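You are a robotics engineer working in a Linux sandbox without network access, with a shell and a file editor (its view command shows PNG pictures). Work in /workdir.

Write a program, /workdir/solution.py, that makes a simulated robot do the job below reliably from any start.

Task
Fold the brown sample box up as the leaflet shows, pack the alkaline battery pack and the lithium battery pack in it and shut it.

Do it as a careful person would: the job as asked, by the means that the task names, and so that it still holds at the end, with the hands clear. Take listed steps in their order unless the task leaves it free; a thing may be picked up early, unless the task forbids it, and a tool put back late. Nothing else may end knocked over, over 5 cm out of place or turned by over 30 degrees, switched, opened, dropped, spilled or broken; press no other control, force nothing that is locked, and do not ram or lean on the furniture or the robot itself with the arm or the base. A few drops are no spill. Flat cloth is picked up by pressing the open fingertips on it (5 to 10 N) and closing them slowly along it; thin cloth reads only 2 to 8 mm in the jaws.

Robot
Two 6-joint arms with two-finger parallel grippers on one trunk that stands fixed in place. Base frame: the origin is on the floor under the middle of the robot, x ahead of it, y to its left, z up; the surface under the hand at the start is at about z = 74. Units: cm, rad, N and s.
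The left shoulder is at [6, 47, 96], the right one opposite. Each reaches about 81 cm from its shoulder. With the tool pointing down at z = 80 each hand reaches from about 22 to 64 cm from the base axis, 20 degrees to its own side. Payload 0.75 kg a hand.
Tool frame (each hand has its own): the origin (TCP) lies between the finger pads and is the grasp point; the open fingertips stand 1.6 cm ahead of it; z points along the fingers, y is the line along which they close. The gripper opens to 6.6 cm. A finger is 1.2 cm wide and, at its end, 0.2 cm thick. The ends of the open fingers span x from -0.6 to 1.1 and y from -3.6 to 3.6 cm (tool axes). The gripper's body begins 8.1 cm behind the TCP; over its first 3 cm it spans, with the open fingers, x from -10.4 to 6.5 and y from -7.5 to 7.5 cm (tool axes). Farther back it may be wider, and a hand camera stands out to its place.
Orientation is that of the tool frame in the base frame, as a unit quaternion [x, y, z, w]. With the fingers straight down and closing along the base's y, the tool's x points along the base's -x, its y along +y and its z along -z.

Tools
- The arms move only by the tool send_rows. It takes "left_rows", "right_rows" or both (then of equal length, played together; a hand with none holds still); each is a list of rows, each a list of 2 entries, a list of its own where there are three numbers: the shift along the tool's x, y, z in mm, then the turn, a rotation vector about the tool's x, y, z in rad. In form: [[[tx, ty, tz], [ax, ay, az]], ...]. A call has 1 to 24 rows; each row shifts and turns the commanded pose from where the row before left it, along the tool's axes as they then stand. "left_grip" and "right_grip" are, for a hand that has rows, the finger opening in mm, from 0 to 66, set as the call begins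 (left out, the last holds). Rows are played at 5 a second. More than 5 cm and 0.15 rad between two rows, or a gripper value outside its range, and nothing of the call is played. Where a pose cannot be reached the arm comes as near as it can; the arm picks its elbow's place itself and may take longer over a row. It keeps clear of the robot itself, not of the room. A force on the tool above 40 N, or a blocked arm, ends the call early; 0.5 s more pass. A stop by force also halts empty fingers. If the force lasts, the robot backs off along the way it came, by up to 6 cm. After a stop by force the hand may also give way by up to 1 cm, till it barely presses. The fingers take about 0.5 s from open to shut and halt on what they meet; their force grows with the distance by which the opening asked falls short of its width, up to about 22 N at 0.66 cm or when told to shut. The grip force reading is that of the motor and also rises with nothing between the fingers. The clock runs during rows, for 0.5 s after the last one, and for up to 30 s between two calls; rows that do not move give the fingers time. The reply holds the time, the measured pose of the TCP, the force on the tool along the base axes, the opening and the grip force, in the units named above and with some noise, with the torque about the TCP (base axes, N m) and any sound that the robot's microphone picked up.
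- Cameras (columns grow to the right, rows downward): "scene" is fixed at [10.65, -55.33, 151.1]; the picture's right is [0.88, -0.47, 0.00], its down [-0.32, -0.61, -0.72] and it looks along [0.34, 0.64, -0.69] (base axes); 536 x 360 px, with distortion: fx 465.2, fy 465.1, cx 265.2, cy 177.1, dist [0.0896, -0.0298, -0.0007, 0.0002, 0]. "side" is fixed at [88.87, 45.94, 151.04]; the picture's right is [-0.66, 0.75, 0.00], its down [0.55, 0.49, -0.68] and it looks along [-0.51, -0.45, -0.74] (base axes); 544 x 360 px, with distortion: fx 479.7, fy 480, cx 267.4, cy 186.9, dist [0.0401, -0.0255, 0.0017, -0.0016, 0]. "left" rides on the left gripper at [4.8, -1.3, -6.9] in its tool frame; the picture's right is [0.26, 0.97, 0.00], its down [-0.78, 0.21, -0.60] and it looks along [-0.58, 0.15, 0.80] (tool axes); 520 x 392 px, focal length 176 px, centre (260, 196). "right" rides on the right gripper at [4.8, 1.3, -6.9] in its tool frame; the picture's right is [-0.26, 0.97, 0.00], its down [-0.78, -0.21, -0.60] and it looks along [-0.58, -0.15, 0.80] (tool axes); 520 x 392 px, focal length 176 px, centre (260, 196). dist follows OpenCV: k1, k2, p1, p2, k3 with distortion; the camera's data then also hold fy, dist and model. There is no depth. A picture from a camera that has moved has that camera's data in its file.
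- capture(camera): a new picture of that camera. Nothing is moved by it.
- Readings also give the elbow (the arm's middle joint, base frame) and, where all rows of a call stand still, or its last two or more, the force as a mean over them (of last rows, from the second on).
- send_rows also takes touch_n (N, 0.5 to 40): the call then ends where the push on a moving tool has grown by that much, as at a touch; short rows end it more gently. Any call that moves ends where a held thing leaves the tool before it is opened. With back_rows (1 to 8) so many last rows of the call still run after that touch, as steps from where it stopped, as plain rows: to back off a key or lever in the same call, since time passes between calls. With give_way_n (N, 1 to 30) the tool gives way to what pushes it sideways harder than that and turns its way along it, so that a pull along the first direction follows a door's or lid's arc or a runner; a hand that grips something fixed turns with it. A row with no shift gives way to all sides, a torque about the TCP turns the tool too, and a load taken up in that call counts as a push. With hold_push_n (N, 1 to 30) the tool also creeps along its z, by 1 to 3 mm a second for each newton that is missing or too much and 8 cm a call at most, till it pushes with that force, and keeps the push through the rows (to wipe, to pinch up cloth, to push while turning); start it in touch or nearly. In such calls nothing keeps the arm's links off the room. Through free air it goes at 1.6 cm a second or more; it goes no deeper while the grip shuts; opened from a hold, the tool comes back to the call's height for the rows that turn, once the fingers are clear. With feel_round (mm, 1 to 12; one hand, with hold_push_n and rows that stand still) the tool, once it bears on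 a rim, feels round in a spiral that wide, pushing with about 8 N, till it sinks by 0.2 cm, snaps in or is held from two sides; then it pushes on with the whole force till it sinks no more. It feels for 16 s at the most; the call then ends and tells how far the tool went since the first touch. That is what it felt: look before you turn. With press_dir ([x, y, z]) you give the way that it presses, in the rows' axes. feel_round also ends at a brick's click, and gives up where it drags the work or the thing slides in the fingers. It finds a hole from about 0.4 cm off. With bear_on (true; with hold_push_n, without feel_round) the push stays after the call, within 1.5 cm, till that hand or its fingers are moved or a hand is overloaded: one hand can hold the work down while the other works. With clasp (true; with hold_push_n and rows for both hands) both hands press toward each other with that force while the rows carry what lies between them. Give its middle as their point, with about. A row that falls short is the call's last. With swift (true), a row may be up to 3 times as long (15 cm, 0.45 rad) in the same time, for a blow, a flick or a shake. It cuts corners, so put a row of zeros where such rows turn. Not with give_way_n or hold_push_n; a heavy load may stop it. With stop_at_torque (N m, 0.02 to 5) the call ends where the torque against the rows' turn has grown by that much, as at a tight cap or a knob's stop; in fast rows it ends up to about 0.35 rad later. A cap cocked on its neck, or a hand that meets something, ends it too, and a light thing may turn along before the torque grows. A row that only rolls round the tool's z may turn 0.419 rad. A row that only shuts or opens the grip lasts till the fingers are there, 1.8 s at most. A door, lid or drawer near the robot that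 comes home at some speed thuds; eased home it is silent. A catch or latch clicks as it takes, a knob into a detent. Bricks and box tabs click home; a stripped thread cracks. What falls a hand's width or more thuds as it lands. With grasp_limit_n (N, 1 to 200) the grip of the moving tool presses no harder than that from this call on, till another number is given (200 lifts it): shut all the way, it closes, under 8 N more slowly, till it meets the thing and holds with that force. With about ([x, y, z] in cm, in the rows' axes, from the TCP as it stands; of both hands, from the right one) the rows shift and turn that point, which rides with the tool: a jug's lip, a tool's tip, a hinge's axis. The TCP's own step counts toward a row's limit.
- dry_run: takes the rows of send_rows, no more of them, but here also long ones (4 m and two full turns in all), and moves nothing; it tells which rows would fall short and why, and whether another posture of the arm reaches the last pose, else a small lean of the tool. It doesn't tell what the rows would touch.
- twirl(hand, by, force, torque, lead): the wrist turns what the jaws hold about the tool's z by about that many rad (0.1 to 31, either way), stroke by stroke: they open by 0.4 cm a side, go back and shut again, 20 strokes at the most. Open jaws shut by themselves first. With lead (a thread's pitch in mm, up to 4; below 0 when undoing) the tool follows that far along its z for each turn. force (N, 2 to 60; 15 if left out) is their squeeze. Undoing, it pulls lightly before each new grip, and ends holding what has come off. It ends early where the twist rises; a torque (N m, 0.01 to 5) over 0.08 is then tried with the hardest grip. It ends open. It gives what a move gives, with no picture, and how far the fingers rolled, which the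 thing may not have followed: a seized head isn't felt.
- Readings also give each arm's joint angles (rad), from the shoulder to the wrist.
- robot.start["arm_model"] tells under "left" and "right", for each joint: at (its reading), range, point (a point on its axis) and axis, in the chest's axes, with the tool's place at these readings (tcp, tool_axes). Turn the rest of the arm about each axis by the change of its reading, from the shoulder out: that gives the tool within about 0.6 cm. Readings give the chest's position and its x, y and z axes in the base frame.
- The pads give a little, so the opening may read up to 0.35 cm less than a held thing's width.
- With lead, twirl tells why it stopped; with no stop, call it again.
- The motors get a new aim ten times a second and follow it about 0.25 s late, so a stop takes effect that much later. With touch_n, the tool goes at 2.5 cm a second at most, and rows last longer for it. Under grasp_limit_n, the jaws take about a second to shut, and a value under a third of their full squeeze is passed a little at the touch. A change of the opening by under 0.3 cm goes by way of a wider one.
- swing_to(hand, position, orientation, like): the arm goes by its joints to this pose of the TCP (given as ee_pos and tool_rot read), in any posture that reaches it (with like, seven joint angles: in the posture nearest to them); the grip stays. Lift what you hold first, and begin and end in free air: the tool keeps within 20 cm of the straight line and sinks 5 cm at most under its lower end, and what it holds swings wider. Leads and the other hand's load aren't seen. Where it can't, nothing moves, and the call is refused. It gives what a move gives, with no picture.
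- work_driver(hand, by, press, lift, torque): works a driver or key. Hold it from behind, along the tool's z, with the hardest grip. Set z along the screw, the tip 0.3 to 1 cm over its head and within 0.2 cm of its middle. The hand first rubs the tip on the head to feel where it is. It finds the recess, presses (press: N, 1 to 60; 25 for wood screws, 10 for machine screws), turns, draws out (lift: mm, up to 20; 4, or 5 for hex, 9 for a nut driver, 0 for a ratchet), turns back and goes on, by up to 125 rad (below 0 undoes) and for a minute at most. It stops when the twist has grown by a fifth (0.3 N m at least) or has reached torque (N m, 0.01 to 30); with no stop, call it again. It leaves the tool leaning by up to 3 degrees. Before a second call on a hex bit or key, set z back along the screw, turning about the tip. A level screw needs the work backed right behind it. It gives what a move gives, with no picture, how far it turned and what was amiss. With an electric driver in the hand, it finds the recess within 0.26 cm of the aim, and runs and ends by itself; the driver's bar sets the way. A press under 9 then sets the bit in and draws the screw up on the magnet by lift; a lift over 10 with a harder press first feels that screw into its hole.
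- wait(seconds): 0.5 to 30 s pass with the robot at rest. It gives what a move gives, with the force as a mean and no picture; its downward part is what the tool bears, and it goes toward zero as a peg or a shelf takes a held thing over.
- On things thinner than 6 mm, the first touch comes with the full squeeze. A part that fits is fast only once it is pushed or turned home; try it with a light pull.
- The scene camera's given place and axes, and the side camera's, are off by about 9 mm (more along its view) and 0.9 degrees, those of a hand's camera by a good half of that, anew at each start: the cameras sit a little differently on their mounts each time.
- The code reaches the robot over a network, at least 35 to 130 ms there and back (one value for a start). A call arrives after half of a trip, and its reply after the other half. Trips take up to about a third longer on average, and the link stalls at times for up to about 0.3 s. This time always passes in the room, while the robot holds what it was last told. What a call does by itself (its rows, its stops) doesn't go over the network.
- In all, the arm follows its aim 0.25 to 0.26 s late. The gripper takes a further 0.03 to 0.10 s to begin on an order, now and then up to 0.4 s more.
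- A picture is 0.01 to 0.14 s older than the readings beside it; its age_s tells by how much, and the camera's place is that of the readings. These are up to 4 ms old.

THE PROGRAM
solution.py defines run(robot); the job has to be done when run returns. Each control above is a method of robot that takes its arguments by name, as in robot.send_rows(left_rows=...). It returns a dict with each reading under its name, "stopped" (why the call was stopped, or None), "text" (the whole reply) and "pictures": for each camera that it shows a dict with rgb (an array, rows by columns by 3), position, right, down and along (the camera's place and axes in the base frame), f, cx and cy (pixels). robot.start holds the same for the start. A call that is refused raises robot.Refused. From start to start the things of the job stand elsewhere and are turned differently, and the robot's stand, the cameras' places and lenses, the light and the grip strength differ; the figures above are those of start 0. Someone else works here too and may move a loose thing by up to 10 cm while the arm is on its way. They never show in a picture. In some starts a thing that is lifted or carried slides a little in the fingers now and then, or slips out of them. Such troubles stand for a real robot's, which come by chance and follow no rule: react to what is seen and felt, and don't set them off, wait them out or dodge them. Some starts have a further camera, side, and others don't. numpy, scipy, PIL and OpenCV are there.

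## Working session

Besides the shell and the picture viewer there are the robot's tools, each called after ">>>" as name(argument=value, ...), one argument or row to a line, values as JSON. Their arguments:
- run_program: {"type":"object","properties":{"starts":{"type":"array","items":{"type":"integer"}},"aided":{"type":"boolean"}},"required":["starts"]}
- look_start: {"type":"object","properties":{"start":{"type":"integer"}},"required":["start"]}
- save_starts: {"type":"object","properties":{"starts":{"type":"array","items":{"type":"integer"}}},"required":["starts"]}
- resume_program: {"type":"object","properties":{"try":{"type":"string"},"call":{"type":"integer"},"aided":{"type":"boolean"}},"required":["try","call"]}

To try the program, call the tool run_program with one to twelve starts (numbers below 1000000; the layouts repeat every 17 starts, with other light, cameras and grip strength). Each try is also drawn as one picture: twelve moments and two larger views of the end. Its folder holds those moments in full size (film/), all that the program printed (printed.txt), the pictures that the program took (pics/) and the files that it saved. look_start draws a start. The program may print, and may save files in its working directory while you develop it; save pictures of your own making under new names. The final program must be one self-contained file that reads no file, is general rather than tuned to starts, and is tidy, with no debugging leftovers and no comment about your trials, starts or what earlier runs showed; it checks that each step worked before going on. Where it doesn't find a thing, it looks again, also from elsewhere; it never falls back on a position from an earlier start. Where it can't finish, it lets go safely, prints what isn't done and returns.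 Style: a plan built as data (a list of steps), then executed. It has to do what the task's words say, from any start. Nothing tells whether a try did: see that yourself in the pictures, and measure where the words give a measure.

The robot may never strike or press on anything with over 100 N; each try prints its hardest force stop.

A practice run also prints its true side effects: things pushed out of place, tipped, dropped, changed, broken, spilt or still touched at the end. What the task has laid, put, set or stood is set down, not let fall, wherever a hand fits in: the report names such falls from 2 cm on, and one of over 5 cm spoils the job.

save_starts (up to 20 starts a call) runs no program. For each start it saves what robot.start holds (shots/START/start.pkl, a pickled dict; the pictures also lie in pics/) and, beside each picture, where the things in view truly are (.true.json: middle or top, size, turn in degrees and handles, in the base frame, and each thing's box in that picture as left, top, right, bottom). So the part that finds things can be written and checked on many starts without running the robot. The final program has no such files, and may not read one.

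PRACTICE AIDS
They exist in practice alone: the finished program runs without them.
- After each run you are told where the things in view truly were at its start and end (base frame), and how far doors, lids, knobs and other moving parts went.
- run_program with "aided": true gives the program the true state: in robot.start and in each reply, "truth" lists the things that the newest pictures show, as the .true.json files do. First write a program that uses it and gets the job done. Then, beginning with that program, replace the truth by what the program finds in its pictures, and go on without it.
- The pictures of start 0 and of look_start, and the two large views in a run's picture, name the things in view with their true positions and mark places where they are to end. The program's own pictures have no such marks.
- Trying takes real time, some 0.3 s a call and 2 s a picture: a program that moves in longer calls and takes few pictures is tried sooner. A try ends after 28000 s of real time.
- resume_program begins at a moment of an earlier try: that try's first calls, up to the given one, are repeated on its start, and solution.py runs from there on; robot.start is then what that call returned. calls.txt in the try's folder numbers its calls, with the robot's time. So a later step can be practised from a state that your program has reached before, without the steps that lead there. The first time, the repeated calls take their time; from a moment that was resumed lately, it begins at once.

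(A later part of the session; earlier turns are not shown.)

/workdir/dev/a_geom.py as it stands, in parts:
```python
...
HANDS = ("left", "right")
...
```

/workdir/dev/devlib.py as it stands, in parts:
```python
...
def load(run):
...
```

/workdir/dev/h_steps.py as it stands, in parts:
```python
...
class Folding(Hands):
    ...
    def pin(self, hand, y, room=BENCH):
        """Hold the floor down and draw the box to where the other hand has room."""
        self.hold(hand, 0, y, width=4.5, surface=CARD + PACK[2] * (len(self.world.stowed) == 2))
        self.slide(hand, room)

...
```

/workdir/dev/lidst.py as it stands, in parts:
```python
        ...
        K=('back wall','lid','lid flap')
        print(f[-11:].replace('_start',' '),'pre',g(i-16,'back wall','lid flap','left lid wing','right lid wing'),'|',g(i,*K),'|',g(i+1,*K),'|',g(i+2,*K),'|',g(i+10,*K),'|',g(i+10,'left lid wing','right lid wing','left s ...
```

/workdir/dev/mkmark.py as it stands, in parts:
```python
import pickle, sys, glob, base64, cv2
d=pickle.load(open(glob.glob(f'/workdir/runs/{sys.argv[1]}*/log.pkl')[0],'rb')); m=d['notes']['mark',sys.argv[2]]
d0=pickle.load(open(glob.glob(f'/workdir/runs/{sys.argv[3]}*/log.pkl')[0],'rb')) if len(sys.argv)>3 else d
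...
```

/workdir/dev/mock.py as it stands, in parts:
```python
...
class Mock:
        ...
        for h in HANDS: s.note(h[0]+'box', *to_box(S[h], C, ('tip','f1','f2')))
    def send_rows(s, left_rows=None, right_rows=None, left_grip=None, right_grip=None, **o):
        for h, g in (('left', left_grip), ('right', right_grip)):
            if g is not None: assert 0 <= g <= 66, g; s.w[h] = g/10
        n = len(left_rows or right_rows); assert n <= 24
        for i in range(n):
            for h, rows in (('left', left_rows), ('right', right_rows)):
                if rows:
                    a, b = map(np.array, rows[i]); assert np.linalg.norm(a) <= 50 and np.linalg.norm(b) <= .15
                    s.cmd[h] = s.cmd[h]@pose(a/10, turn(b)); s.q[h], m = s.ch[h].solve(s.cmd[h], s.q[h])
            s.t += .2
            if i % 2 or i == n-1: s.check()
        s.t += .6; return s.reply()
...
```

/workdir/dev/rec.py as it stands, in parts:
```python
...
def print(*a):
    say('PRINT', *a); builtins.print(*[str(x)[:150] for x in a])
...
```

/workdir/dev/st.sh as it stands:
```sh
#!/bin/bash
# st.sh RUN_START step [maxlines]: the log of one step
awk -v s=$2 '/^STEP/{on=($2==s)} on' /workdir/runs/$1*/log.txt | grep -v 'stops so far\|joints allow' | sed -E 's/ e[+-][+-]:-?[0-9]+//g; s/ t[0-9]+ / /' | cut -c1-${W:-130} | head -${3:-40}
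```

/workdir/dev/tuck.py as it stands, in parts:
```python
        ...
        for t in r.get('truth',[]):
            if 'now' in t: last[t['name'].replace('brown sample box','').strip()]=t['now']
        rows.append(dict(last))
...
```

```bash
cd /workdir/dev; cat > pin.py <<'E'
# pin.py RUN from to : both hands' pose, force and true box per call
from devlib import *
d=pickle.load(open(glob.glob(f'/workdir/runs/{sys.argv[1]}*/log.pkl')[0],'rb')); L=d['log']
for i in range(int(sys.argv[2]),int(sys.argv[3])+1):
    n,kw,r=L[i]
    if n=='capture': continue
    T={t['name'].replace('brown sample box','').strip():t for t in r.get('truth',[])}
    s=' '.join('%s%s/%s'%(k.replace(' side','')[:1] or 'B',np.round(T[k]['centre'],1),T[k].get('now',T[k].get('tilt'))) for k in ('','right side','left side') if k in T)
    print(i,n[:4],len(kw.get('left_rows',kw.get('right_rows',[]))),*[f"{h[0]}{np.array(r[h+'_ee_pos']).round(1)} F{np.array(r[h+'_ft_force']).round(0).astype(int)}" for h in HANDS],s)
E
python3 pin.py 057_start68 95 100;  python3 pin.py 057_start68 113 116; python3 pin.py 057_start68 133 137; echo; python3 pin.py 057_start70 91 95; echo; python3 pin.py 057_start70 104 108; echo; python3 pin.py 057_start74 76 80; python3 pin.py 057_start78 88 92; echo;  python3 pin.py 057_start71 91 93; python3 pin.py 057_start71 135 138
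```

```text
95 send 9 l[48.9  2.7 81.1] F[-10   7   3] r[27.6  0.9 75.4] F[ 1  1 16] B[37.9  1.3 74.9]/5 r[28.   0.9 74.1]/5.2 l[47.9  1.6 75.9]/0.9
96 send 5 l[48.9  2.9 76.6] F[-13  13  13] r[27.7  0.9 75.4] F[ 1  1 17] B[38.   1.3 74.3]/1 r[28.   0.9 74.1]/1.2 l[48.   1.6 74.6]/0.9
97 send 5 l[47.7  3.3 76.7] F[ 31 -11  -4] r[27.6  0.9 75.4] F[-3  8 19] B[37.9  1.3 74.4]/2 r[27.9  0.9 74.1]/1.6 l[47.9  1.8 74.7]/-0.3
98 send 20 l[39.8  2.9 89.4] F[ 20 -15  -3] r[27.3  0.8 75.5] F[-6  7 27] B[35.   1.3 80.6]/47 r[27.7  0.8 74. ]/29.9 l[41.4  1.7 88.2]/13.9
99 wait 0 l[39.8  3.  89.4] F[ 16 -13  -4] r[27.3  0.8 75.5] F[-5  9 27] B[35.   1.3 80.6]/48 r[27.7  0.8 74. ]/29.9 l[41.3  1.8 88.3]/13.6
100 send 13 l[49.4  3.1 85.4] F[-1  1 -6] r[27.5  0.8 75.4] F[-4 -5 22] B[37.8  1.3 74.6]/3 r[27.8  0.8 74.1]/3.2 l[47.8  1.8 75.3]/1.1
113 send 9 l[49.2  2.9 81.1] F[-11   8   3] r[27.7  1.1 75.4] F[ 0 -2 20] B[37.8  1.5 75. ]/6 r[27.9  1.1 74.1]/5.7 l[47.8  2.  76. ]/1.1
114 send 5 l[48.9  3.  76.6] F[1 0 5] r[27.7  1.1 75.4] F[ 1  1 20] B[37.9  1.5 74.3]/1 r[27.9  1.1 74.1]/1.2 l[47.9  2.  74.6]/1.1
115 send 6 l[47.7  3.2 76.7] F[ 29 -12  -5] r[27.7  0.5 75.4] F[-3  9 12] B[37.9  1.1 74.4]/2 r[27.9  0.4 74.1]/1.7 l[47.9  1.8 74.7]/-0.3
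116 send 20 l[44.   3.3 87. ] F[-11   9   1] r[27.7  0.8 75.6] F[0 1 3] B[36.1  1.1 79. ]/34 r[27.5  0.6 74. ]/19.8 l[44.4  1.6 84.6]/2.5
133 send 9 l[48.8  2.7 81.2] F[-4  4  2] r[27.1  0.5 75.4] F[-1 -1 20] B[37.6  1.1 75.1]/7 r[27.6  0.7 74.1]/6.5 l[47.5  1.6 76.3]/1.1
134 send 4 l[48.5  2.8 76.6] F[-18  15  11] r[27.2  0.5 75.4] F[-1 -1 20] B[37.6  1.1 74.3]/1 r[27.6  0.7 74.1]/0.9 l[47.6  1.6 74.5]/1.1
135 send 5 l[47.5  2.8 76.6] F[20 -6 -4] r[27.1  0.5 75.4] F[-12  -8  23] B[37.6  1.1 74.4]/2 r[27.6  0.7 74.1]/1.3 l[47.6  1.6 74.7]/0.5
136 send 20 l[39.9  2.5 89.9] F[ 19 -13  -2] r[27.   0.5 75.4] F[-13  -8  28] B[34.9  1.1 80.6]/47 r[27.6  0.7 74. ]/23.4 l[41.3  1.5 88.2]/14.9
137 wait 0 l[39.9  2.6 89.9] F[ 16 -11  -2] r[27.   0.5 75.4] F[-12  -6  26] B[34.9  1.2 80.7]/47 r[27.6  0.7 74. ]/23.4 l[41.3  1.6 88.2]/14.9

91 send 10 l[49.   1.1 80.6] F[ 2 -1  2] r[29.2 -0.6 75.8] F[ 5 10 16] B[38.4  0.4 75. ]/6 r[28.5  0.2 74.1]/6.0 l[48.4  0.6 76.1]/0.8
92 send 5 l[48.7  1.3 76.2] F[-15  12  12] r[29.2 -0.6 75.8] F[ 6 10 18] B[38.5  0.4 74.3]/1 r[28.5  0.2 74.1]/1.1 l[48.5  0.6 74.5]/0.8
93 send 5 l[47.6  1.7 76.3] F[14  2 -4] r[29.  -0.7 75.8] F[-8 -2 17] B[38.2  0.4 74.3]/1 r[28.2  0.1 74.1]/1.4 l[48.2  0.8 74.6]/-0.2
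94 send 20 l[40.   1.3 89.5] F[ 18 -14  -1] r[29.  -0.7 75.8] F[-10  -3  22] B[35.4  0.4 80.3]/49 r[28.2  0.1 74.1]/48.8 l[41.7  0.7 88.1]/11.4
95 wait 0 l[40.   1.3 89.5] F[ 15 -10  -1] r[29.  -0.7 75.8] F[-11  -4  24] B[35.4  0.4 80.3]/49 r[28.2  0.1 74.1]/49.0 l[41.7  0.7 88.1]/12.0

104 send 24 l[33.1  7.3 84.7] F[-5  8  3] r[29.1 -3.2 84.5] F[ 2  3 -3] B[38.2  0.4 74.1]/0 r[28.3 -0.1 74.8]/19.3 l[48.2  0.9 74.2]/1.1
105 send 18 l[27.8  1.4 85.1] F[-5  9  2] r[29.1 -3.2 84.5] F[ 2  4 -2] B[38.2  0.4 74.1]/0 r[28.3 -0.1 74.8]/19.3 l[48.2  0.9 74.2]/1.1
106 send 2 l[28.5 -1.1 81.5] F[-4  8  6] r[29.5 -3.4 84.4] F[4 1 0] B[38.2  0.4 74.1]/0 r[28.3 -0.1 74.8]/19.3 l[48.2  0.9 74.2]/1.1
108 send 6 l[33.8  1.6 80.8] F[2 0 0] r[37.2  0.3 83. ] F[10 13 -4] B[38.2  0.4 74.1]/0 r[28.3 -0.1 74.8]/19.3 l[48.2  0.9 74.2]/1.1

76 send 24 l[32.5  8.8 84.6] F[-6  8  3] r[29.3 -2.2 84.5] F[ 2  4 -5] B[37.7  2.  74.2]/0 r[27.8  1.6 74.7]/16.2 l[47.7  2.5 74.2]/0.9
77 send 16 l[27.3  3.  84.7] F[-3  6  3] r[29.3 -2.2 84.6] F[ 1  3 -3] B[37.7  2.  74.2]/0 r[27.8  1.6 74.7]/16.2 l[47.7  2.5 74.2]/0.9
78 send 2 l[28.1  0.6 81.1] F[-5 12 10] r[29.5 -2.4 84.5] F[ 3 -1 -6] B[37.7  2.  74.2]/0 r[27.8  1.6 74.7]/16.2 l[47.7  2.5 74.2]/0.9
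80 send 6 l[33.6  3.5 80.4] F[-1  4 -2] r[37.2  1.7 83.3] F[10 10 -1] B[37.7  2.  74.2]/0 r[27.8  1.6 74.7]/16.2 l[47.7  2.5 74.2]/0.9
88 send 24 l[32.9  8.6 84.8] F[-6  7  2] r[28.7 -2.2 83.6] F[ 2  4 -3] B[37.7  1.6 74.2]/0 r[27.7  1.4 74.7]/15.6 l[47.7  1.7 74.2]/1.2
89 send 18 l[27.1  2.8 84.8] F[-5  9  2] r[28.7 -2.1 83.7] F[ 2  3 -2] B[37.7  1.6 74.2]/0 r[27.7  1.4 74.7]/15.6 l[47.7  1.7 74.2]/1.2
90 send 2 l[27.8  0.2 81.2] F[-5 12  8] r[29.  -2.4 83.7] F[ 3 -1 -7] B[37.7  1.6 74.2]/0 r[27.7  1.4 74.7]/15.6 l[47.7  1.7 74.2]/1.2
92 send 5 l[33.   2.8 80.3] F[ 4 -1 -1] r[36.5  1.  82.4] F[8 8 2] B[37.7  1.6 74.2]/0 r[27.7  1.4 74.7]/15.6 l[47.7  1.7 74.2]/1.2

91 send 9 l[28.5  0.9 80.5] F[-2  4  2] r[46.6 -0.8 75.6] F[-1 -1 20] B[37.4  1.9 74.1]/0 r[27.5  1.6 74.6]/15.3 l[47.5  2.2 74.1]/0.0
92 send 5 l[28.1  1.2 76.2] F[-5 16 18] r[46.6 -0.8 75.5] F[ 0  1 20] B[37.4  1.9 74.1]/0 r[27.5  1.6 74.6]/15.3 l[47.5  2.2 74.1]/0.0
93 send 5 l[29.   1.  76.3] F[1 0 2] r[46.5 -0.8 75.6] F[-7 -7  4] B[37.3  1.9 74.1]/0 r[27.3  1.6 74.6]/15.3 l[47.3  2.2 74.1]/0.0
135 send 9 l[27.8  0.7 80.5] F[-3  6  3] r[46.4 -0.6 75.6] F[ 2  4 18] B[37.1  1.9 74.1]/0 r[27.2  1.6 74.7]/16.9 l[47.2  2.2 74.1]/0.0
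136 send 5 l[27.8  0.9 76.2] F[-5 16 19] r[46.4 -0.6 75.6] F[ 3  3 18] B[37.1  1.9 74.1]/0 r[27.2  1.6 74.7]/16.9 l[47.2  2.2 74.1]/0.0
137 send 6 l[29.   0.2 76.5] F[-18   5   9] r[45.9 -1.6 75.6] F[16  9 10] B[37.1  1.  74.1]/0 r[27.3  0.7 74.8]/20.5 l[47.2  1.3 74.1]/0.0
138 send 21 l[36.3  1.7 89.8] F[-11   8   0] r[46.  -1.4 75.6] F[ -2 -11  24] B[39.5  1.4 79.7]/43 r[33.3  1.4 87.1]/37.9 l[47.4  1.4 74.1]/42.9
```

```bash
cd /workdir/dev; grep -h '^STEP' ../runs/057_start78/log.txt | cut -c1-110 | sed -n 4,12p; grep -h '^STEP' ../runs/057_start74/log.txt | sed -E 's/ e[+-][+-]:-?[0-9]+//g' | cut -c1-120 | sed -n '4,40p'; W=140 ./st.sh 057_start74 14 30; W=140 ./st.sh 057_start74 15 44
```

```text
STEP 2 lift the near side off the table attempt 0 #65 t100 38.1 1.9 179 | 
STEP 3 lift the far side off the table attempt 0 #87 t150 37.7 1.6 -179 | s+:16
STEP 4 fold the far side up attempt 0 #104 t185 37.7 1.6 -179 | s+:16
STEP 4 fold the far side up attempt 1 #124 t248 37.7 1.9 -177 | s+:16 s-:11
STEP 5 fold the near side up attempt 0 #139 t289 37.7 2.1 -176 | s+:16 s-:89 e-+:-33 e--:-33
STEP 6 turn the near front ear in attempt 0 #156 t345 40.1 2.0 -179 | s+:88 e++:-23 e+-:-23 s-:89 e-+:-33 e--:
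STEP 7 turn the near back ear in attempt 0 #169 t380 40.1 2.0 -179 | s+:80 e++:-23 e+-:90 s-:89 e-+:-33 e--:-3
STEP 8 turn the far back ear in attempt 0 #188 t424 40.1 2.0 -179 | s+:77 e++:91 e+-:90 s-:89 e-+:-33 e--:-33
STEP 8 turn the far back ear in attempt 1 #203 t462 37.8 2.7 -173 | s+:77 e++:91 e+-:90 s-:89 e-+:63 e--:-33
STEP 2 lift the near side off the table attempt 0 #53 t78 38.0 2.1 -179 | 
STEP 3 lift the far side off the table attempt 0 #75 t128 37.7 2.0 -177 | s+:16
STEP 4 fold the far side up attempt 0 #92 t162 37.7 2.0 -177 | s+:16
STEP 4 fold the far side up attempt 1 #111 t222 37.3 2.0 -175 | s+:16
STEP 3 lift the far side off the table attempt 1 #127 t265 36.6 1.6 -173 | s+:16
STEP 4 fold the far side up attempt 2 #152 t333 37.0 0.7 -174 | s+:22 s-:16
STEP 5 fold the near side up attempt 0 #172 t390 36.5 0.6 -173 | s+:22 s-:91
STEP 6 turn the near front ear in attempt 0 #189 t447 39.7 0.7 -178 | s+:87 s-:90
STEP 7 turn the near back ear in attempt 0 #203 t483 40.0 0.7 -177 | s+:78 s-:90
STEP 8 turn the far back ear in attempt 0 #223 t530 40.0 0.7 -177 | s+:79 s-:90
STEP 9 turn the far front ear in attempt 0 #237 t567 37.8 1.0 -176 | s+:79 s-:80
STEP 10 set the near side upright attempt 0 #258 t613 37.5 0.7 -177 | s+:79 s-:79
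STEP 11 set the far side upright attempt 0 #269 t642 37.4 0.6 -177 | s+:88 s-:79
STEP 12 lift the front wall off the table attempt 0 #280 t667 37.2 0.4 -177 | s+:88 s-:90
STEP 13 fold the front wall up attempt 0 #302 t709 37.3 0.5 -177 | F:20 s+:88 s-:90
STEP 14 crease the front wall's top attempt 0 #317 t742 37.0 0.1 -177 | F:46 s+:88 s-:90
STEP 15 fold the front wall up again attempt 0 #335 t777 36.8 0.0 -177 | F:20 T:56 s+:88 s-:90
STEP 15 fold the front wall up again attempt 1 #352 t832 36.6 0.1 -176 | F:13 T:54 s+:88 s-:90
STEP 15 fold the front wall up again attempt 2 #366 t870 36.3 -0.1 -176 | F:13 T:26 s+:88 s-:90
STEP 15 fold the front wall up again attempt 3 #384 t914 36.2 -0.2 -176 | F:13 T:24 s+:87 s-:90
STEP 14 crease the front wall's top attempt 0 #317 37.0 0.1 -177 | F:46 s+:88 s-:90
   look 0.4 -0.1 0.3 err[I:-5] #320 37.0 0.1 -177 | F:46 s+:88 s-:90
  r 0.0 5.5 0.7 e -0.3 0.0 -0.2 F -2 -2 24 #321 37.1 0.1 -177 | F:46 s+:88 s-:90
   look 0.3 -0.0 -0.2 err[I:-6] #324 37.1 0.1 -177 | F:46 s+:88 s-:90
  l 0.0 -11.2 1.5 e 0.1 0.1 -0.3 F 6 -7 6 #327 36.8 0.0 -177 | F:11 T:100 I:5 s+:88 s-:90
  l 0.0 -11.1 1.7 e 0.2 0.1 -0.2 F -6 7 -2 #329 36.7 0.0 -177 | F:17 T:57 s+:88 s-:90
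   check 0.5 -0.1 0.3 err[T:-5] #335 36.8 0.0 -177 | F:20 T:56 s+:88 s-:90
STEP 15 fold the front wall up again attempt 0 #335 36.8 0.0 -177 | F:20 T:56 s+:88 s-:90
   look 0.5 -0.1 0.1 err[T:-4] #338 36.8 0.1 -177 | F:20 T:56 s+:88 s-:90
  l 0.0 -8.5 1.1 e 0.0 3.1 3.1 F 7 4 15 #340 36.7 0.1 -177 | T:128 I:10 s+:88 s-:90
  l -0.0 -5.1 3.9 e 0.5 0.5 0.5 F 6 -11 1 #345 36.7 0.1 -177 | F:13 T:54 s+:88 s-:90
  l -0.0 -9.9 6.6 e 0.1 0.0 0.0 F -4 5 -5 #347 36.6 0.1 -176 | F:13 T:54 s+:88 s-:90
   check 0.5 -0.1 -0.4 err[] #352 36.6 0.1 -176 | F:13 T:54 s+:88 s-:90
STEP 15 fold the front wall up again attempt 1 #352 36.6 0.1 -176 | F:13 T:54 s+:88 s-:90
   look 0.5 -0.1 0.4 err[] #355 36.6 0.1 -177 | F:13 T:54 s+:88 s-:90
  l 0.0 -8.7 0.8 e 0.3 0.7 0.6 F 5 -8 5 #357 36.6 0.0 -177 | T:26 s+:88 s-:90
  l 0.0 -4.8 3.9 e 0.3 0.4 0.2 F 8 -10 2 #359 36.5 0.1 -177 | F:13 T:26 s+:88 s-:90
  l 0.0 -9.8 6.8 e -0.0 0.1 0.3 F -5 5 -6 #361 36.3 0.0 -176 | F:13 T:26 s+:88 s-:90
   check 0.5 -0.1 0.2 err[F:-29 T:22] #366 36.3 -0.1 -176 | F:13 T:26 s+:88 s-:90
STEP 15 fold the front wall up again attempt 2 #366 36.3 -0.1 -176 | F:13 T:26 s+:88 s-:90
   look UNSEEN 0.6 -0.1 0.2 err[F:-29 T:22] #369 36.2 -0.1 -176 | F:13 T:26 s+:87 s-:90
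   look 0.5 -0.2 -0.2 err[F:-10 T:18 I:-5] #373 36.2 -0.1 -176 | F:13 T:26 s+:87 s-:90
  l 0.0 -9.6 0.8 e -0.2 0.1 0.4 F 0 -2 16 #374 36.2 -0.2 -176 | s+:87 s-:90
  l 0.0 -8.7 0.8 e 0.1 0.5 0.4 F 5 -9 7 #375 36.2 -0.3 -176 | T:21 s+:87 s-:90
  l -0.0 -4.5 4.6 e 0.3 0.3 0.0 F 7 -11 2 #377 36.2 -0.3 -176 | F:13 T:24 s+:87 s-:90
  l -0.0 -9.7 6.9 e 0.1 0.0 -0.1 F 1 0 -7 #379 36.2 -0.2 -176 | F:13 T:24 s+:87 s-:90
   check 0.5 -0.0 -0.1 err[T:11 I:-13] #384 36.2 -0.2 -176 | F:13 T:24 s+:87 s-:90
STEP 15 fold the front wall up again attempt 3 #384 36.2 -0.2 -176 | F:13 T:24 s+:87 s-:90
   look 0.4 0.0 -0.8 err[T:10 I:-13] #387 36.2 -0.2 -176 | F:13 T:24 s+:87 s-:90
  l 0.0 -8.7 0.8 e -0.0 0.6 0.5 F 7 -13 8 #389 36.2 -0.2 -176 | T:22 s+:87 s-:90
  l 0.0 -5.1 4.0 e 0.2 0.7 0.3 F 6 -10 2 #391 36.1 -0.1 -176 | F:13 T:23 s+:87 s-:90
  l 0.0 -9.9 6.6 e 0.2 0.0 -0.1 F 0 -0 -7 #393 36.0 -0.1 -176 | F:13 T:22 s+:87 s-:90
   check 0.6 -0.1 0.1 err[T:7 I:-14] #398 35.9 -0.2 -176 | F:13 T:22 s+:87 s-:90
PRINT STOPPED 4 attempts were in vain ['fold the front wall up again']
```

```bash
cd /workdir/dev; for r in ../runs/057_* ../runs/053_*; do echo -n "$(basename $r | cut -c10-): "; grep -h '^STEP 1[56]' $r/log.txt | sed -E 's/.*attempt ([0-9]).*\| /\1 /; s/ [sew][+-]+:-?[0-9]+//g' | tr '\n' ';'; echo; done; W=150 ./st.sh 057_start84 22 30;  W=150 ./st.sh 057_start84 25 45
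```

```text
68: 
69: 0 F:31 T:52;0 F:49 T:51;
70: 0 F:32 T:51;0 F:52 T:50;
71: 0 F:36 T:48;0 F:52 T:48;
72: 0 F:23 T:56;0 F:51 T:56;
73: 0 F:31 T:53;0 F:51 T:52;
74: 0 F:20 T:56;1 F:13 T:54;2 F:13 T:26;3 F:13 T:24;
75: 0 F:32 T:49;0 F:51 T:49;
76: 0 F:30 T:51;0 F:51 T:51;
77: 0 F:30 T:52;0 F:51 T:52 B:3;
78: 0 F:30 T:53;0 F:51 T:53;
84: 0 F:33 T:49;0 F:51 T:49;
34: 0 F:30 T:52;0 F:52 T:50;
35: 0 F:31 T:56;0 F:51 T:55;
36: 0 F:31 T:52;0 F:51 T:51;
37: 0 F:26 T:58;0 F:51 T:58;
38: 0 F:33 T:48;0 F:51 T:48;
39: 
40: 0 F:23 T:55;0 F:50 T:55;
43: 0 F:36 T:44;0 F:50 T:44;
46: 0 F:34 T:49 B:4;0 F:47 T:49 B:4;
47: 0 F:33 T:50;0 F:51 T:50;
48: 0 F:27 T:52;0 F:51 T:56;
50: 0 F:29 T:53;0 F:50 T:53 B:3;
STEP 22 fold the flap attempt 0 #422 35.3 2.0 -180 | F:89 T:92 I:87 B:36 s+:90 w+:89 s-:89 w-:90
  l -2.2 1.8 0.6 e 0.5 -0.0 -0.0 F 1 2 20 #423 37.5 2.0 179 | F:89 T:92 I:87 B:37 s+:90 w+:89 s-:89 w-:90
   look -0.3 -1.1 -0.4 err[T:-12 I:10] #426 37.5 2.0 179 | F:89 T:92 I:87 B:37 s+:90 w+:89 s-:89 w-:90
  r 0.0 24.4 6.1 e -0.1 0.1 -0.2 F 6 10 3 #429 37.6 1.9 180 | F:89 T:92 I:87 B:18 P:107 s+:90 w+:88 s-:89 w-:90
  r 0.0 24.0 8.2 e -0.1 0.2 -0.2 F -11 -7 -4 #431 37.6 1.8 179 | F:89 T:92 I:87 B:25 P:63 s+:90 w+:88 s-:89 w-:90
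   check -0.2 -0.8 -0.5 err[T:-12 I:9 B:-5 P:-12 w+:-4] #437 37.6 1.8 179 | F:89 T:92 I:87 B:25 P:62 s+:90 w+:88 s-:89 w-:90
STEP 25 shut the lid and tuck its flap in attempt 0 #497 37.6 1.7 180 | F:89 T:92 I:87 B:26 P:62 s+:90 w+:88 s-:89 w-:90
   look -0.1 -0.8 -1.1 err[T:-11 I:9 B:-4 L:4 P:-13] #500 37.6 1.7 180 | F:89 T:92 I:87 B:26 P:62 s+:90 w+:88 s-:89 w-:90
  l 0.0 -7.2 4.4 e -0.0 0.1 -0.1 F 2 -2 23 #501 37.6 1.7 180 | F:89 T:92 I:87 B:26 P:62 s+:90 w+:88 s-:89 w-:90
  l -0.6 -7.1 4.3 e 0.5 0.0 -0.1 F 9 -4 23 #502 37.6 1.7 180 | F:90 T:92 I:87 B:26 P:62 s+:90 w+:88 s-:89 w-:90
  r -0.0 0.9 13.3 e 0.1 -0.1 -0.1 F 7 9 4 #507 37.6 1.7 180 | F:89 T:92 I:87 B:91 L:37 P:62 s+:90 w+:88 s-:89 w-:90
  r 0.0 -0.2 12.2 e 0.2 -0.1 -0.3 F 7 10 3 #508 37.6 1.7 180 | F:89 T:92 I:87 B:91 L:46 P:62 s+:90 w+:88 s-:89 w-:90
  r -0.0 -1.1 11.2 e 0.2 -0.1 -0.3 F 8 8 4 #509 37.6 1.7 180 | F:89 T:92 I:87 B:91 L:54 P:62 s+:90 w+:88 s-:89 w-:90
  r 0.0 -1.9 10.1 e 0.1 -0.1 -0.3 F 7 9 5 #510 37.6 1.7 180 | F:90 T:92 I:87 B:91 L:61 P:62 s+:90 w+:88 s-:89 w-:90
   look -0.1 -0.9 -0.8 err[T:-11 I:9 P:-13] #514 37.6 1.7 180 | F:89 T:92 I:87 B:91 L:62 P:62 s+:90 w+:88 s-:89 w-:90
  l 0.0 -4.9 4.8 e 0.1 0.4 0.4 F 2 -5 12 #518 37.7 2.2 179 | F:89 T:92 I:87 B:90 L:80 P:130 s+:90 w+:88 s-:89 w-:90
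  l -0.0 -6.8 5.6 e 0.1 1.2 0.9 F 6 -2 8 #519 37.6 3.4 179 | F:89 T:92 I:87 B:91 L:73 P:128 s+:90 w+:88 s-:89 w-:90
  l -0.0 -7.9 5.1 e 0.1 0.7 0.5 F -7 11 1 #520 37.7 3.8 179 | F:89 T:92 I:87 B:91 L:79 P:71 s+:90 w+:88 s-:89 w-:90
  r -0.0 10.9 3.3 e 0.2 -0.0 -0.3 F -8 -6 -7 #524 37.7 3.9 179 | F:89 T:91 I:88 B:80 L:70 P:54 s+:90 w+:88 s-:89 w-:89
   check -0.1 -0.9 -0.5 err[T:-11 I:10 L:-30 P:6] #532 37.7 3.9 179 | F:89 T:91 I:88 B:52 L:50 P:56 s+:90 w+:88 s-:89 w-:89
STEP 25 shut the lid and tuck its flap in attempt 1 #532 37.7 3.9 179 | F:89 T:91 I:88 B:52 L:50 P:56 s+:90 w+:88 s-:89 w-:89
   look -0.2 -1.0 -0.5 err[T:-11 I:10 L:-30 P:6] #538 37.7 3.9 179 | F:89 T:91 I:88 B:52 L:50 P:56 s+:90 w+:88 s-:89 w-:89
  l -0.0 -7.2 4.4 e -0.0 0.0 -0.1 F -4 2 23 #539 37.7 3.9 179 | F:89 T:91 I:88 B:52 L:50 P:56 s+:90 w+:88 s-:89 w-:89
  r -0.0 0.9 13.3 e 0.2 -0.1 -0.2 F 7 8 3 #544 37.7 3.9 179 | F:89 T:91 I:88 B:68 L:65 P:56 s+:90 w+:88 s-:89 w-:89
  r 0.0 -0.2 12.2 e 0.2 -0.2 0.5 F 10 16 12 #545 37.7 3.9 179 tilt2 | F:90 T:91 I:88 B:71 L:65 P:56 s+:90 w+:87 s-:90 w-:88
  r -0.0 -1.1 11.2 e 0.3 -0.2 -0.4 F 7 9 4 #546 37.7 4.0 179 | F:89 T:92 I:87 B:77 L:69 P:56 s+:91 w+:89 s-:91 w-:91
  r -0.0 -1.9 10.1 e 0.3 -0.1 -0.5 F 7 8 5 #547 37.7 4.0 179 | F:89 T:92 I:87 B:80 L:74 P:56 s+:91 w+:89 s-:91 w-:90
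   look -0.2 -0.9 -0.5 err[T:-12 I:10 B:6 L:-13 P:6 s-:-5] #551 37.7 4.0 179 | F:89 T:92 I:87 B:80 L:74 P:56 s+:91 w+:89 s-:91 w-:89
  l 0.0 -4.9 4.8 e 0.1 0.1 0.2 F 1 -6 9 #555 37.7 4.7 179 | F:89 T:91 I:88 B:86 L:85 P:124 s+:91 w+:88 s-:91 w-:89
  l 0.0 -6.8 5.6 e 0.1 0.6 0.4 F 5 -5 6 #556 37.7 5.6 179 | F:89 T:91 I:88 B:91 L:77 P:110 s+:91 w+:88 s-:91 w-:89
  l 0.0 -7.9 5.1 e 0.2 0.8 0.7 F -6 11 4 #557 37.7 6.3 179 | F:89 T:91 I:88 B:89 L:79 P:84 s+:91 w+:88 s-:91 w-:89
  r 0.0 10.9 3.3 e 0.2 -0.0 -0.4 F -7 -7 -8 #561 37.8 6.3 179 | F:89 T:92 I:87 B:84 L:84 P:70 s+:91 w+:88 s-:91 w-:88
   check -0.1 -1.0 -0.2 err[T:-12 I:10] #569 37.8 6.3 179 | F:89 T:92 I:87 B:84 L:84 P:70 s+:91 w+:88 s-:91 w-:88
STEP 25 shut the lid and tuck its flap in attempt 2 #586 37.7 7.2 179 | F:89 T:92 I:87 B:90 L:77 P:-7 s+:91 w+:88 s-:91 w-:88
   look -0.2 -1.1 -0.4 err[T:-12 I:10 L:-4 P:65] #592 37.7 7.2 179 | F:89 T:92 I:87 B:88 L:82 s+:91 w+:88 s-:91 w-:88
  l 0.0 -7.2 4.4 e -0.2 0.1 0.2 F 1 -2 24 #593 37.7 7.2 179 | F:91 T:92 I:87 B:87 L:92 s+:91 w+:88 s-:91 w-:88
  JUMP  [37.7, 7.2, 74.1] [37.9, 3.5, 74.1] #594
  JUMP alkaline [34.3, 7.1, 75.2] [34.5, 3.4, 75.2] #594
  JUMP lithium  [40.6, 6.6, 75.2] [40.8, 2.9, 75.2] #594
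  l -0.3 -3.0 4.6 e -0.0 -0.4 -0.1 F 4 -6 22 #594 37.9 3.5 180 | F:91 T:92 I:87 B:87 L:92 s+:91 w+:88 s-:91 w-:88
  r 0.0 0.9 13.3 e 0.2 -0.2 -0.6 F -7 -9 -6 #599 37.9 3.5 180 | F:91 T:92 I:87 B:86 L:93 s+:91 w+:88 s-:91 w-:88
  r 0.0 -0.2 12.2 e 0.3 -0.1 -0.4 F 7 9 4 #600 37.9 3.5 180 | F:91 T:92 I:87 B:86 L:93 s+:91 w+:88 s-:91 w-:88
  r 0.0 -1.1 11.2 e 0.3 -0.1 -0.5 F 6 9 4 #601 37.9 3.5 180 | F:91 T:92 I:87 B:86 L:93 s+:91 w+:88 s-:91 w-:88
  r 0.0 -1.9 10.1 e 0.3 -0.1 -0.6 F 6 9 5 #602 37.9 3.5 180 | F:91 T:92 I:87 B:86 L:93 s+:91 w+:88 s-:91 w-:88
   look -0.1 -0.9 -0.9 err[T:-12 I:11 B:7 L:-13 P:62] #606 37.8 3.9 -179 | F:89 T:92 I:87 B:79 L:72 s+:91 w+:88 s-:91 w-:88
  l 0.0 -4.9 4.8 e -0.1 0.3 0.5 F 4 -8 9 #610 37.7 4.6 -179 | F:89 T:92 I:87 B:85 L:84 P:-56 s+:91 w+:88 s-:91 w-:88
  l 0.0 -6.8 5.6 e -0.0 0.9 0.8 F 4 -3 7 #611 37.6 5.6 -179 | F:89 T:92 I:87 B:91 L:75 P:-63 s+:91 w+:88 s-:91 w-:88
  l -0.0 -7.9 5.1 e 0.2 0.2 -0.4 F -1 2 3 #612 37.5 5.7 -179 | F:89 T:92 I:87 B:91 L:84 P:-39 s+:91 w+:88 s-:91 w-:88
  r -0.0 10.9 3.3 e 0.3 -0.1 -0.3 F -9 -7 -7 #616 37.5 5.8 -179 | F:89 T:92 I:87 B:79 L:72 P:-8 s+:91 w+:88 s-:91 w-:88
   check -0.0 -0.9 -0.6 err[T:-13 I:11 B:33 L:29 P:89] #624 37.5 5.8 -179 | F:89 T:92 I:87 B:53 L:58 P:-5 s+:91 w+:88 s-:91 w-:88
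STEP 25 shut the lid and tuck its flap in attempt 3 #641 37.2 8.1 -179 | F:89 T:92 I:87 B:54 L:58 P:-5 s+:91 w+:88 s-:91 w-:88
```

```bash
cd /workdir/dev; cat i_packs.py; W=170 ./st.sh 057_start73 24 50
```

```text
# ---------------------------------------------------------------- the packs

ALKALINE, LITHIUM = "red", "blue"
SLOT = {ALKALINE: NEAR, LITHIUM: FAR}
GRIP_HEIGHT, LIFT = 0.7, 2.6


class Packing(Folding):
    """The packs lie on the left, so the left hand moves them."""

    def lookout(self, hand, x, y):
        """Bring a hand high over the table, with its camera looking down."""
        stance = Stance(-np.sign(y) * EY, 25)
        self.follow(hand, *self.rise(hand, 14), Aim(stance.tool_at(np.array([x, y, TABLE_Z + 20])), 4.0, by_joints=True), width=6.6)

    def search_pack(self, colour):
        """Look for a pack with all cameras, from one place after another."""
        for x, y in ((40, 22), (40, 5), (50, 25), (33, 36)):
            self.lookout("left", x, y)
            place = find_pack(self.world, self.all_views(), colour)
            if place is not None:
                self.world.packs[colour] = place
                return
        raise Failed(f"the {colour} pack is not to be seen")

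    def see_pack(self, colour):
        """Measure a pack from the hand above it. Tells whether it was seen."""
        view = self.rig.view("left")
        for guess in (lambda: self.world.packs[colour], lambda: find_pack(self.world, [view], colour)):
            place = guess()
            for spreads in ([1.5, 1.5, 0.8, 0.08, 0.15, 0.25], [0.4, 0.4, 0.3, 0.05, 0.1, 0.08]):
                place = None if place is None else fit_pack(self.world, view, colour, place, spreads)
            if place is not None and place[2, 2] > 0.6 and abs(place[2, 3] - TABLE_Z - 2.5) < 3:
                self.world.packs[colour] = place
                return True
        return False

    def grip_on(self, pack, side, lean):
        """The tool pose that grips a pack across its middle, with the camera toward one of its ends."""
        return pack @ Stance(side * EX, lean).tool_at((GRIP_HEIGHT - PACK[2] / 2) * EZ)

    def choose_grip(self, pack, goal):
        """The least leaning grip that reaches both places, as (side, lean, the goal turned to suit), or None."""
        arm, ways = self.rig.arms["left"], []
        for lean in (0, 15, -15):
            for side in (1, -1):
                for end in (goal, goal @ pose(rot=turn(np.pi * EZ))):
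                    tools = [self.grip_on(place, side, lean) for place in (pack, end)]
                    if all(arm.at_ease(tool) for tool in tools):
                        rolls = [arm.posture(tool)[0][5] for tool in tools]
                        ways.append((abs(rolls[1] - rolls[0]) + 0.2 * max(np.abs(rolls)), side, lean, end))
            if ways and min(way[0] for way in ways) < 2.8:
                return min(ways, key=lambda way: way[0])[1:]
        return None

    def draw_nearer(self, colour):
        """Drag a pack that is out of reach toward the shoulder with a fingertip."""
        top = self.world.packs[colour][:3, 3] + PACK[2] / 2 * EZ
        shift = 8 * unit((np.array([30, 17, 0]) - top) * [1, 1, 0])
        self.follow("left", *self.rise("left", 9), self.touch("left", top + 7 * EZ, 4.0, by_joints=True), width=0)
        if self.see_pack(colour):
            top = self.world.packs[colour][:3, 3] + PACK[2] / 2 * EZ
            self.follow("left", self.touch("left", top + EZ, 2.0), self.touch("left", top, 0.5, -8 * EZ),
                        self.touch("left", top + shift, 1.5, 0.5 * shift - 8 * EZ))
        self.search_pack(colour)

    def take(self, colour, goal):
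        """Come down on a pack by stages, looking at each, and grip it. Gives the goal as it suits the grip."""
        height = None
        for _ in range(10):
            pack = self.world.packs[colour]
            if height is None:
                if (way := self.choose_grip(pack, goal)) is None:
                    if self.choose_grip(goal, goal) is None:
                        raise Failed(f"the place for the {colour} pack is out of reach")
                    self.draw_nearer(colour)
                    continue
                (side, lean, end), height = way, 7.0
                self.follow("left", *self.rise("left", 9), Aim(self.grip_on(pack, side, lean) @ pose(-9 * EZ), 4.0, by_joints=True))
            self.follow("left", Aim(self.grip_on(pack, side, lean) @ pose(-height * EZ), 2.0), width=6.6, free=True)
            if not self.see_pack(colour):
                self.search_pack(colour)
            miss = gap(pack, self.world.packs[colour])
            if np.linalg.norm(miss[:2]) > 2.5 or abs(miss[5]) > 0.35 or self.rig.tool("left")[2, 3] > TABLE_Z + 18:
                height = None
            elif height > 3 or np.linalg.norm(miss[:2]) > 0.8:
                height = 2.8
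            else:
                grip = Aim(self.grip_on(self.world.packs[colour], side, lean), 1.0)
                self.follow("left", grip)
                self.follow("left", *[grip] * 4, width=0)
                if not self.has_pack():
                    raise Failed(f"the fingers have missed the {colour} pack")
                return end
        raise Failed(f"the {colour} pack cannot be gripped")

    def has_pack(self):
        return abs(self.rig.widths["left"] - PACK[1]) < 0.6

    def lift(self, colour):
        """Raise the gripped pack off the table. The fingers have drawn it into their middle."""
        tool, pack = self.rig.tool("left"), self.world.packs[colour]
        y = tool[:3, 1] * np.sign(tool[:3, 1] @ pack[:3, 1])
        x = unit(np.cross(y, pack[:3, 2]))
        pack = pose(pack[:3, 3] - y * (y @ (pack[:3, 3] - tool[:3, 3])), np.column_stack([x, y, np.cross(x, y)]))
        self.rig.carrying, self.held = True, inverse(tool) @ pack
        self.carry(colour, pose(LIFT * EZ) @ pack)

    def carry(self, colour, *places):
        """Take the pack through these places, and see how it then sits in the fingers."""
        self.follow("left", *[Aim(place @ inverse(self.held), 2.5, 2.5 * EZ) for place in places])
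        if not self.has_pack():
            raise Failed(f"the {colour} pack has slipped out")
        tool = self.rig.tool("left")
        seen = fit_pack(self.world, self.rig.view("left"), colour, tool @ self.held, [0.8, 0.1, 0.3, 0.02, 0.1, 0.02])
        self.held = self.held if seen is None else inverse(tool) @ seen
        self.world.packs[colour] = tool @ self.held

    def lower(self, level):
        """Lower the pack by steps till it bears. Tells whether that is at about this level."""
        start, free = self.rig.tool("left"), []
        height = apply(start @ self.held, PACK_CORNERS)[:, 2].min() - TABLE_Z - level
        for rest in [*np.linspace(max(height, 0.9), 0.9, int(max(height, 0) / 1.2) + 2)[1:], *np.arange(0.4, -2, -0.3)]:
            self.follow("left", Aim(pose((rest - height) * EZ) @ start, 0.6, 1.5 * EZ))
            rest, push = height + self.rig.tool("left")[2, 3] - start[2, 3], self.rig.reply["left_ft_force"][2]
            if rest < -0.4 or len(free) > 1 and push > max(free) + (4 if rest < 0.5 else 11):
                break
            if len(free) < 2 or rest > 0.5 and push < max(free) + 2:
                free.append(push)
        return rest < 0.8

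    def let_off(self):
        """Open the fingers a little and draw them up, clear of the pack. Gives the pack's place."""
        self.rig.carrying, tool = False, self.rig.tool("left")
        self.follow("left", *[Aim(tool)] * 3, Aim(tool @ pose(-2 * EZ), 0.7), Aim(tool @ pose(-4.5 * EZ), 1.5), width=5.6)
        self.follow("left", Aim(tool @ pose(-7.5 * EZ)), width=6.6)
        return tool @ self.held

    def leave(self, colour):
        self.world.packs[colour] = self.let_off()
        if not self.see_pack(colour):
            self.search_pack(colour)

    def parking_line(self):
        """From here on to the left the table is not needed for the box."""
        return apply(self.bench(BENCH), EDGE_POINTS)[:, 1].max() + 12

    def parked(self, colour):
        x, y, _ = self.world.packs[colour][:3, 3]
        return abs(x - 33.5) < 4 and y > self.parking_line() - 2 and abs(self.world.packs[colour][1, 0]) < 0.35

    def park(self):
        """Move the nearest pack that is in the way to a free place beside the bench."""
        packs = self.world.packs
        colour, other = sorted(packs, key=lambda colour: (self.parked(colour), packs[colour][0, 3]))
        goals = [pose((33.5, self.parking_line() + y, TABLE_Z + PACK[2] / 2)) for y in (0, 4, 8, 12)]
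        goals = goals if self.parked(other) else goals[2:] + goals[1::-1]
        rim = apply(packs[other], np.linspace(PACK_CORNERS[:4], np.roll(PACK_CORNERS[:4], 1, 0), 5)).reshape(-1, 3)
        goal = max(goals, key=lambda goal: min((np.abs(rim - goal[:3, 3]) - PACK / 2)[:, :2].max(1).min(), 2.3))
        goal = self.take(colour, goal)
        self.lift(colour)
        self.carry(colour, pose(LIFT * EZ) @ goal)
        self.lower(0)
        self.leave(colour)

    def both_parked(self):
        return all(self.parked(colour) for colour in SLOT)

    def packed(self, colour):
        return colour in self.world.stowed

    def lies_in_box(self, colour):
        corners = apply(inverse(self.world.box()) @ self.world.packs[colour], PACK_CORNERS)
        across = corners @ (SLOT[colour] * self.near)
        return (-0.3 < across.min() and across.max() < 6.8 and -5.9 < corners[:, 1].min() and corners[:, 1].max() < 6.6
                and corners[:, 2].max() < CARD + PACK[2] + 0.9)

    def pack_in(self, colour):
        """Carry a pack into its half of the box, no higher than the card under its way needs."""
        slot, coming = 3.15 * SLOT[colour] * self.near + 0.3 * EY, -self.inward["left"]

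        def over(distance, height):
            return self.world.box() @ pose(slot + distance * coming + (height + PACK[2] / 2) * EZ, turn(yaw * EZ))

        def clear(distance):
            poses = panel_poses(self.world.angles())
            card = np.vstack([apply(poses[name], EDGE_POINTS[EDGE_PANEL == i]) for i, name in enumerate(NAMES)])
            under = (np.abs(card - slot - distance * coming)[:, :2] < [3.5, 8.5]).all(1)
            return over(distance, card[under, 2].max(initial=LIFT) + 0.7)

        for _ in range(3):
            if (np.abs(self.way_to_bench(BENCH)) > [3, 6, 1, 1, 1, 0.25]).any():
                self.hold_by_roll()
                self.check(self.bow, -14)
        self.stand_aside("right", 30 if self.stern == "right" else -16, 20)
        yaw = np.pi / 2
        goal = self.take(colour, over(0, CARD))
        yaw = rotvec_of((inverse(self.world.box()) @ goal)[:3, :3])[2]
        self.lift(colour)
        start = min((apply(inverse(self.world.box()), self.world.packs[colour][:3, 3]) - slot) @ coming,
                    15 if self.bow == "left" else 34)
        rise = clear(start)[2, 3] - self.world.packs[colour][2, 3]
        self.carry(colour, pose(rise * EZ) @ self.world.packs[colour], clear(start))
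        self.look("left")
        self.carry(colour, *[clear(distance) for distance in np.linspace(start, 0, int(abs(start) / 2.5) + 2)])
        for _ in range(3):
            self.look("left")
            self.carry(colour, clear(0))
            if self.lower(CARD):
                break
            self.carry(colour, clear(0))
        self.leave(colour)
        self.look("left")
        if self.lies_in_box(colour):
            self.world.stowed[colour] = inverse(self.world.box()) @ self.world.packs[colour]
STEP 24 pack the lithium battery pack attempt 0 #502 37.8 -2.6 4 | F:89 T:94 I:85 B:27 P:60 s+:91 w+:89 s-:90 w-:89
  JUMP  [37.8, -2.6, 74.1] [38.7, 5.3, 74.1] #503
  JUMP alkaline [34.5, -2.4, 75.2] [35.4, 4.5, 75.2] #503
   see blue 33.3 38.7 74.7 -179 tilt 3 w 6.60 ([32.6, 38.9, 74.9], 2.0, 0) #505
   see blue 33.2 38.7 74.7 -178 tilt 1 w 6.60 ([32.6, 38.9, 74.9], 2.0, 0) #507
  l -2.3 41.9 3.6 e -0.1 0.0 0.1 F -3 1 -7 #510 38.7 5.3 12 | F:89 T:94 I:85 B:25 L:-3 P:52 s+:91 w+:89 s-:90 w-:89
   carry blue 33.2 38.7 77.4 -177 tilt 1 w 4.93 ([32.5, 38.9, 77.8], 3.0, 0) #511
  l 3.2 34.3 4.2 e -0.0 -0.3 0.1 F 7 -3 -5 #512 38.7 5.3 12 | F:89 T:94 I:85 B:26 P:52 s+:91 w+:89 s-:90 w-:89
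   carry blue 39.2 31.2 78.0 -86 tilt 1 w 4.93 ([38.6, 31.3, 78.4], 95.0, 1) #513
   look UNSEEN -0.5 -8.3 -8.3 err[T:-13 I:9 w+:-4] #514 38.7 5.3 12 | F:89 T:94 I:85 B:26 P:52 s+:91 w+:89 s-:90 w-:89
   look UNSEEN -0.5 -8.3 -8.3 err[T:-13 I:9 w+:-4] #518 38.7 5.3 12 | F:89 T:94 I:85 B:26 P:52 s+:91 w+:89 s-:90 w-:89
PRINT pack the lithium battery pack: the box is not where it was
  l 3.2 34.0 3.7 e -0.2 -0.1 -0.0 F -1 0 2 #519 38.7 5.3 12 | F:89 T:94 I:85 B:26 P:52 s+:91 w+:89 s-:90 w-:89
  l 3.2 34.0 3.0 e -0.0 -0.1 0.0 F 2 -2 3 #520 38.7 5.3 12 | F:89 T:94 I:85 B:26 P:52 s+:91 w+:89 s-:90 w-:89
  l 3.2 34.0 2.4 e -0.1 -0.0 0.1 F 3 0 3 #521 38.7 5.3 12 | F:89 T:94 I:85 B:26 P:52 s+:91 w+:89 s-:90 w-:89
  l 3.2 34.0 1.9 e 0.1 -0.0 -0.0 F -7 4 3 #522 38.7 5.3 12 | F:89 T:94 I:85 B:26 P:52 s+:91 w+:89 s-:90 w-:89
  l 3.2 34.0 1.6 e -0.0 0.0 0.1 F 3 -1 2 #523 38.7 5.3 12 | F:89 T:94 I:85 B:26 P:52 s+:91 w+:89 s-:90 w-:89
  l 3.2 34.0 1.3 e 0.0 -0.1 -0.1 F -8 2 2 #524 38.7 5.3 12 | F:89 T:94 I:85 B:26 P:52 s+:91 w+:89 s-:90 w-:89
  l 3.2 34.0 1.0 e 0.0 0.1 0.1 F 3 -1 3 #525 38.7 5.3 12 | F:89 T:94 I:85 B:26 P:52 s+:91 w+:89 s-:90 w-:89
   check UNSEEN -0.5 -8.3 -8.3 err[T:-13 I:9 w+:-4] #536 38.7 5.3 12 | F:89 T:94 I:85 B:26 P:52 s+:91 w+:89 s-:90 w-:89
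STEP 24 pack the lithium battery pack attempt 1 #536 38.7 5.3 12 | F:89 T:94 I:85 B:26 P:52 s+:91 w+:89 s-:90 w-:89
   look 0.4 -0.3 -1.2 err[T:-12 I:9] #539 38.7 5.3 12 | F:89 T:94 I:85 B:26 P:52 s+:91 w+:89 s-:90 w-:89
  r -0.0 -7.2 4.4 e -0.0 -0.2 -0.3 F 10 7 23 #540 38.7 5.3 12 | F:89 T:94 I:85 B:26 P:52 s+:91 w+:89 s-:90 w-:89
  r -3.8 -13.9 4.1 e -1.0 -1.3 -2.0 F 5 1 -4 #541 38.7 4.2 10 | F:89 T:94 I:85 B:27 P:52 s+:91 w+:89 s-:90 w-:89
   check UNSEEN -0.7 -6.2 -10.0 err[T:-12 I:9] #546 38.7 4.2 10 | F:89 T:94 I:85 B:27 P:52 s+:91 w+:89 s-:90 w-:89
PRINT pack the lithium battery pack: the box is not where it was
   check UNSEEN -0.7 -6.2 -10.0 err[T:-12 I:9] #555 38.7 4.2 10 | F:89 T:94 I:85 B:27 P:52 s+:91 w+:89 s-:90 w-:89
STEP 24 pack the lithium battery pack attempt 2 #555 38.7 4.2 10 | F:89 T:94 I:85 B:27 P:52 s+:91 w+:89 s-:90 w-:89
   see blue 39.4 31.1 74.8 -86 tilt 1 w 6.60 ([38.7, 31.4, 74.9], 96.0, 0) #559
   see blue 39.3 31.1 74.7 -85 tilt 0 w 6.60 ([38.7, 31.4, 74.9], 96.0, 0) #561
  l 4.4 26.6 3.1 e -0.0 -0.3 -0.2 F -2 1 -7 #564 38.7 2.5 9 | F:89 T:94 I:85 B:20 L:-3 P:61 s+:91 w+:89 s-:90 w-:89
   carry blue 39.3 30.6 76.9 -85 tilt 2 w 4.93 ([38.7, 31.0, 77.5], 96.0, 1) #565
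  l 3.1 26.3 12.2 e -0.0 -0.3 -0.1 F 10 -6 -2 #566 38.7 2.5 9 | F:89 T:94 I:85 B:35 P:61 s+:91 w+:89 s-:90 w-:89
   carry blue 38.0 30.2 86.2 -81 tilt 3 w 4.93 ([37.1, 30.5, 86.5], 100.0, 2) #567
   look 0.3 0.3 -1.0 err[T:-10 I:8 B:-8 P:-12] #568 38.7 2.5 9 | F:89 T:94 I:85 B:35 P:61 s+:91 w+:89 s-:90 w-:89
  JUMP  [38.7, 2.5, 74.1] [38.7, -22.6, 74.1] #569
  JUMP alkaline [35.3, 1.9, 75.2] [35.3, -22.2, 75.2] #569
  l 3.1 0.4 5.4 e 0.1 0.1 -0.0 F -10 18 -0 #569 38.7 -22.6 -2 | F:89 T:94 I:85 B:29 P:70 s+:91 w+:89 s-:90 w-:89
   carry blue 42.2 3.7 79.3 -82 tilt 2 w 4.93 ([41.6, 4.0, 79.8], 99.0, 0) #570
   look UNSEEN 0.3 25.4 10.0 err[T:-10 I:8 P:-20] #571 38.7 -22.6 -2 | F:89 T:94 I:85 B:29 P:70 s+:91 w+:89 s-:90 w-:89
   look UNSEEN 0.3 25.4 10.0 err[T:-10 I:8 P:-21] #575 38.7 -22.6 -2 | F:89 T:94 I:85 B:29 P:70 s+:91 w+:89 s-:90 w-:89
PRINT pack the lithium battery pack: the box is not where it was
  l 3.2 0.5 4.5 e -0.1 -0.0 -0.4 F 2 -1 3 #576 38.7 -23.4 -2 | F:89 T:94 I:85 B:25 P:71 s+:91 w+:89 s-:90 w-:89
  l 3.2 0.5 3.6 e 0.1 0.2 -0.3 F 2 -4 3 #577 38.7 -23.5 -2 | F:89 T:94 I:85 B:22 P:72 s+:91 w+:89 s-:90 w-:89
  l 3.2 0.5 2.8 e 0.0 0.0 -0.2 F -7 11 2 #578 38.7 -24.3 -2 | F:89 T:94 I:85 B:20 P:69 s+:91 w+:89 s-:90 w-:89
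  l 3.2 0.5 2.0 e -0.0 0.1 -0.3 F 3 -3 2 #579 38.7 -24.5 -2 | F:89 T:94 I:85 B:18 P:71 s+:91 w+:89 s-:90 w-:89
  l 3.2 0.5 1.5 e -0.1 0.1 -0.2 F 4 -3 3 #580 38.7 -24.8 -2 | F:89 T:94 I:85 B:16 P:71 s+:91 w+:89 s-:90 w-:89
  l 3.2 0.5 1.2 e -0.1 -0.2 -0.1 F -2 5 1 #581 38.7 -25.0 -2 | F:89 T:94 I:85 B:16 P:71 s+:91 w+:89 s-:90 w-:89
  l 3.2 0.5 0.9 e -0.0 -0.2 0.1 F 3 -4 2 #582 38.7 -25.1 -2 | F:89 T:94 I:85 B:16 P:71 s+:91 w+:89 s-:90 w-:89
  l 3.2 0.5 0.6 e 0.0 0.0 -0.1 F -3 5 2 #583 38.7 -25.1 -2 | F:89 T:94 I:85 B:15 P:70 s+:91 w+:89 s-:90 w-:89
```

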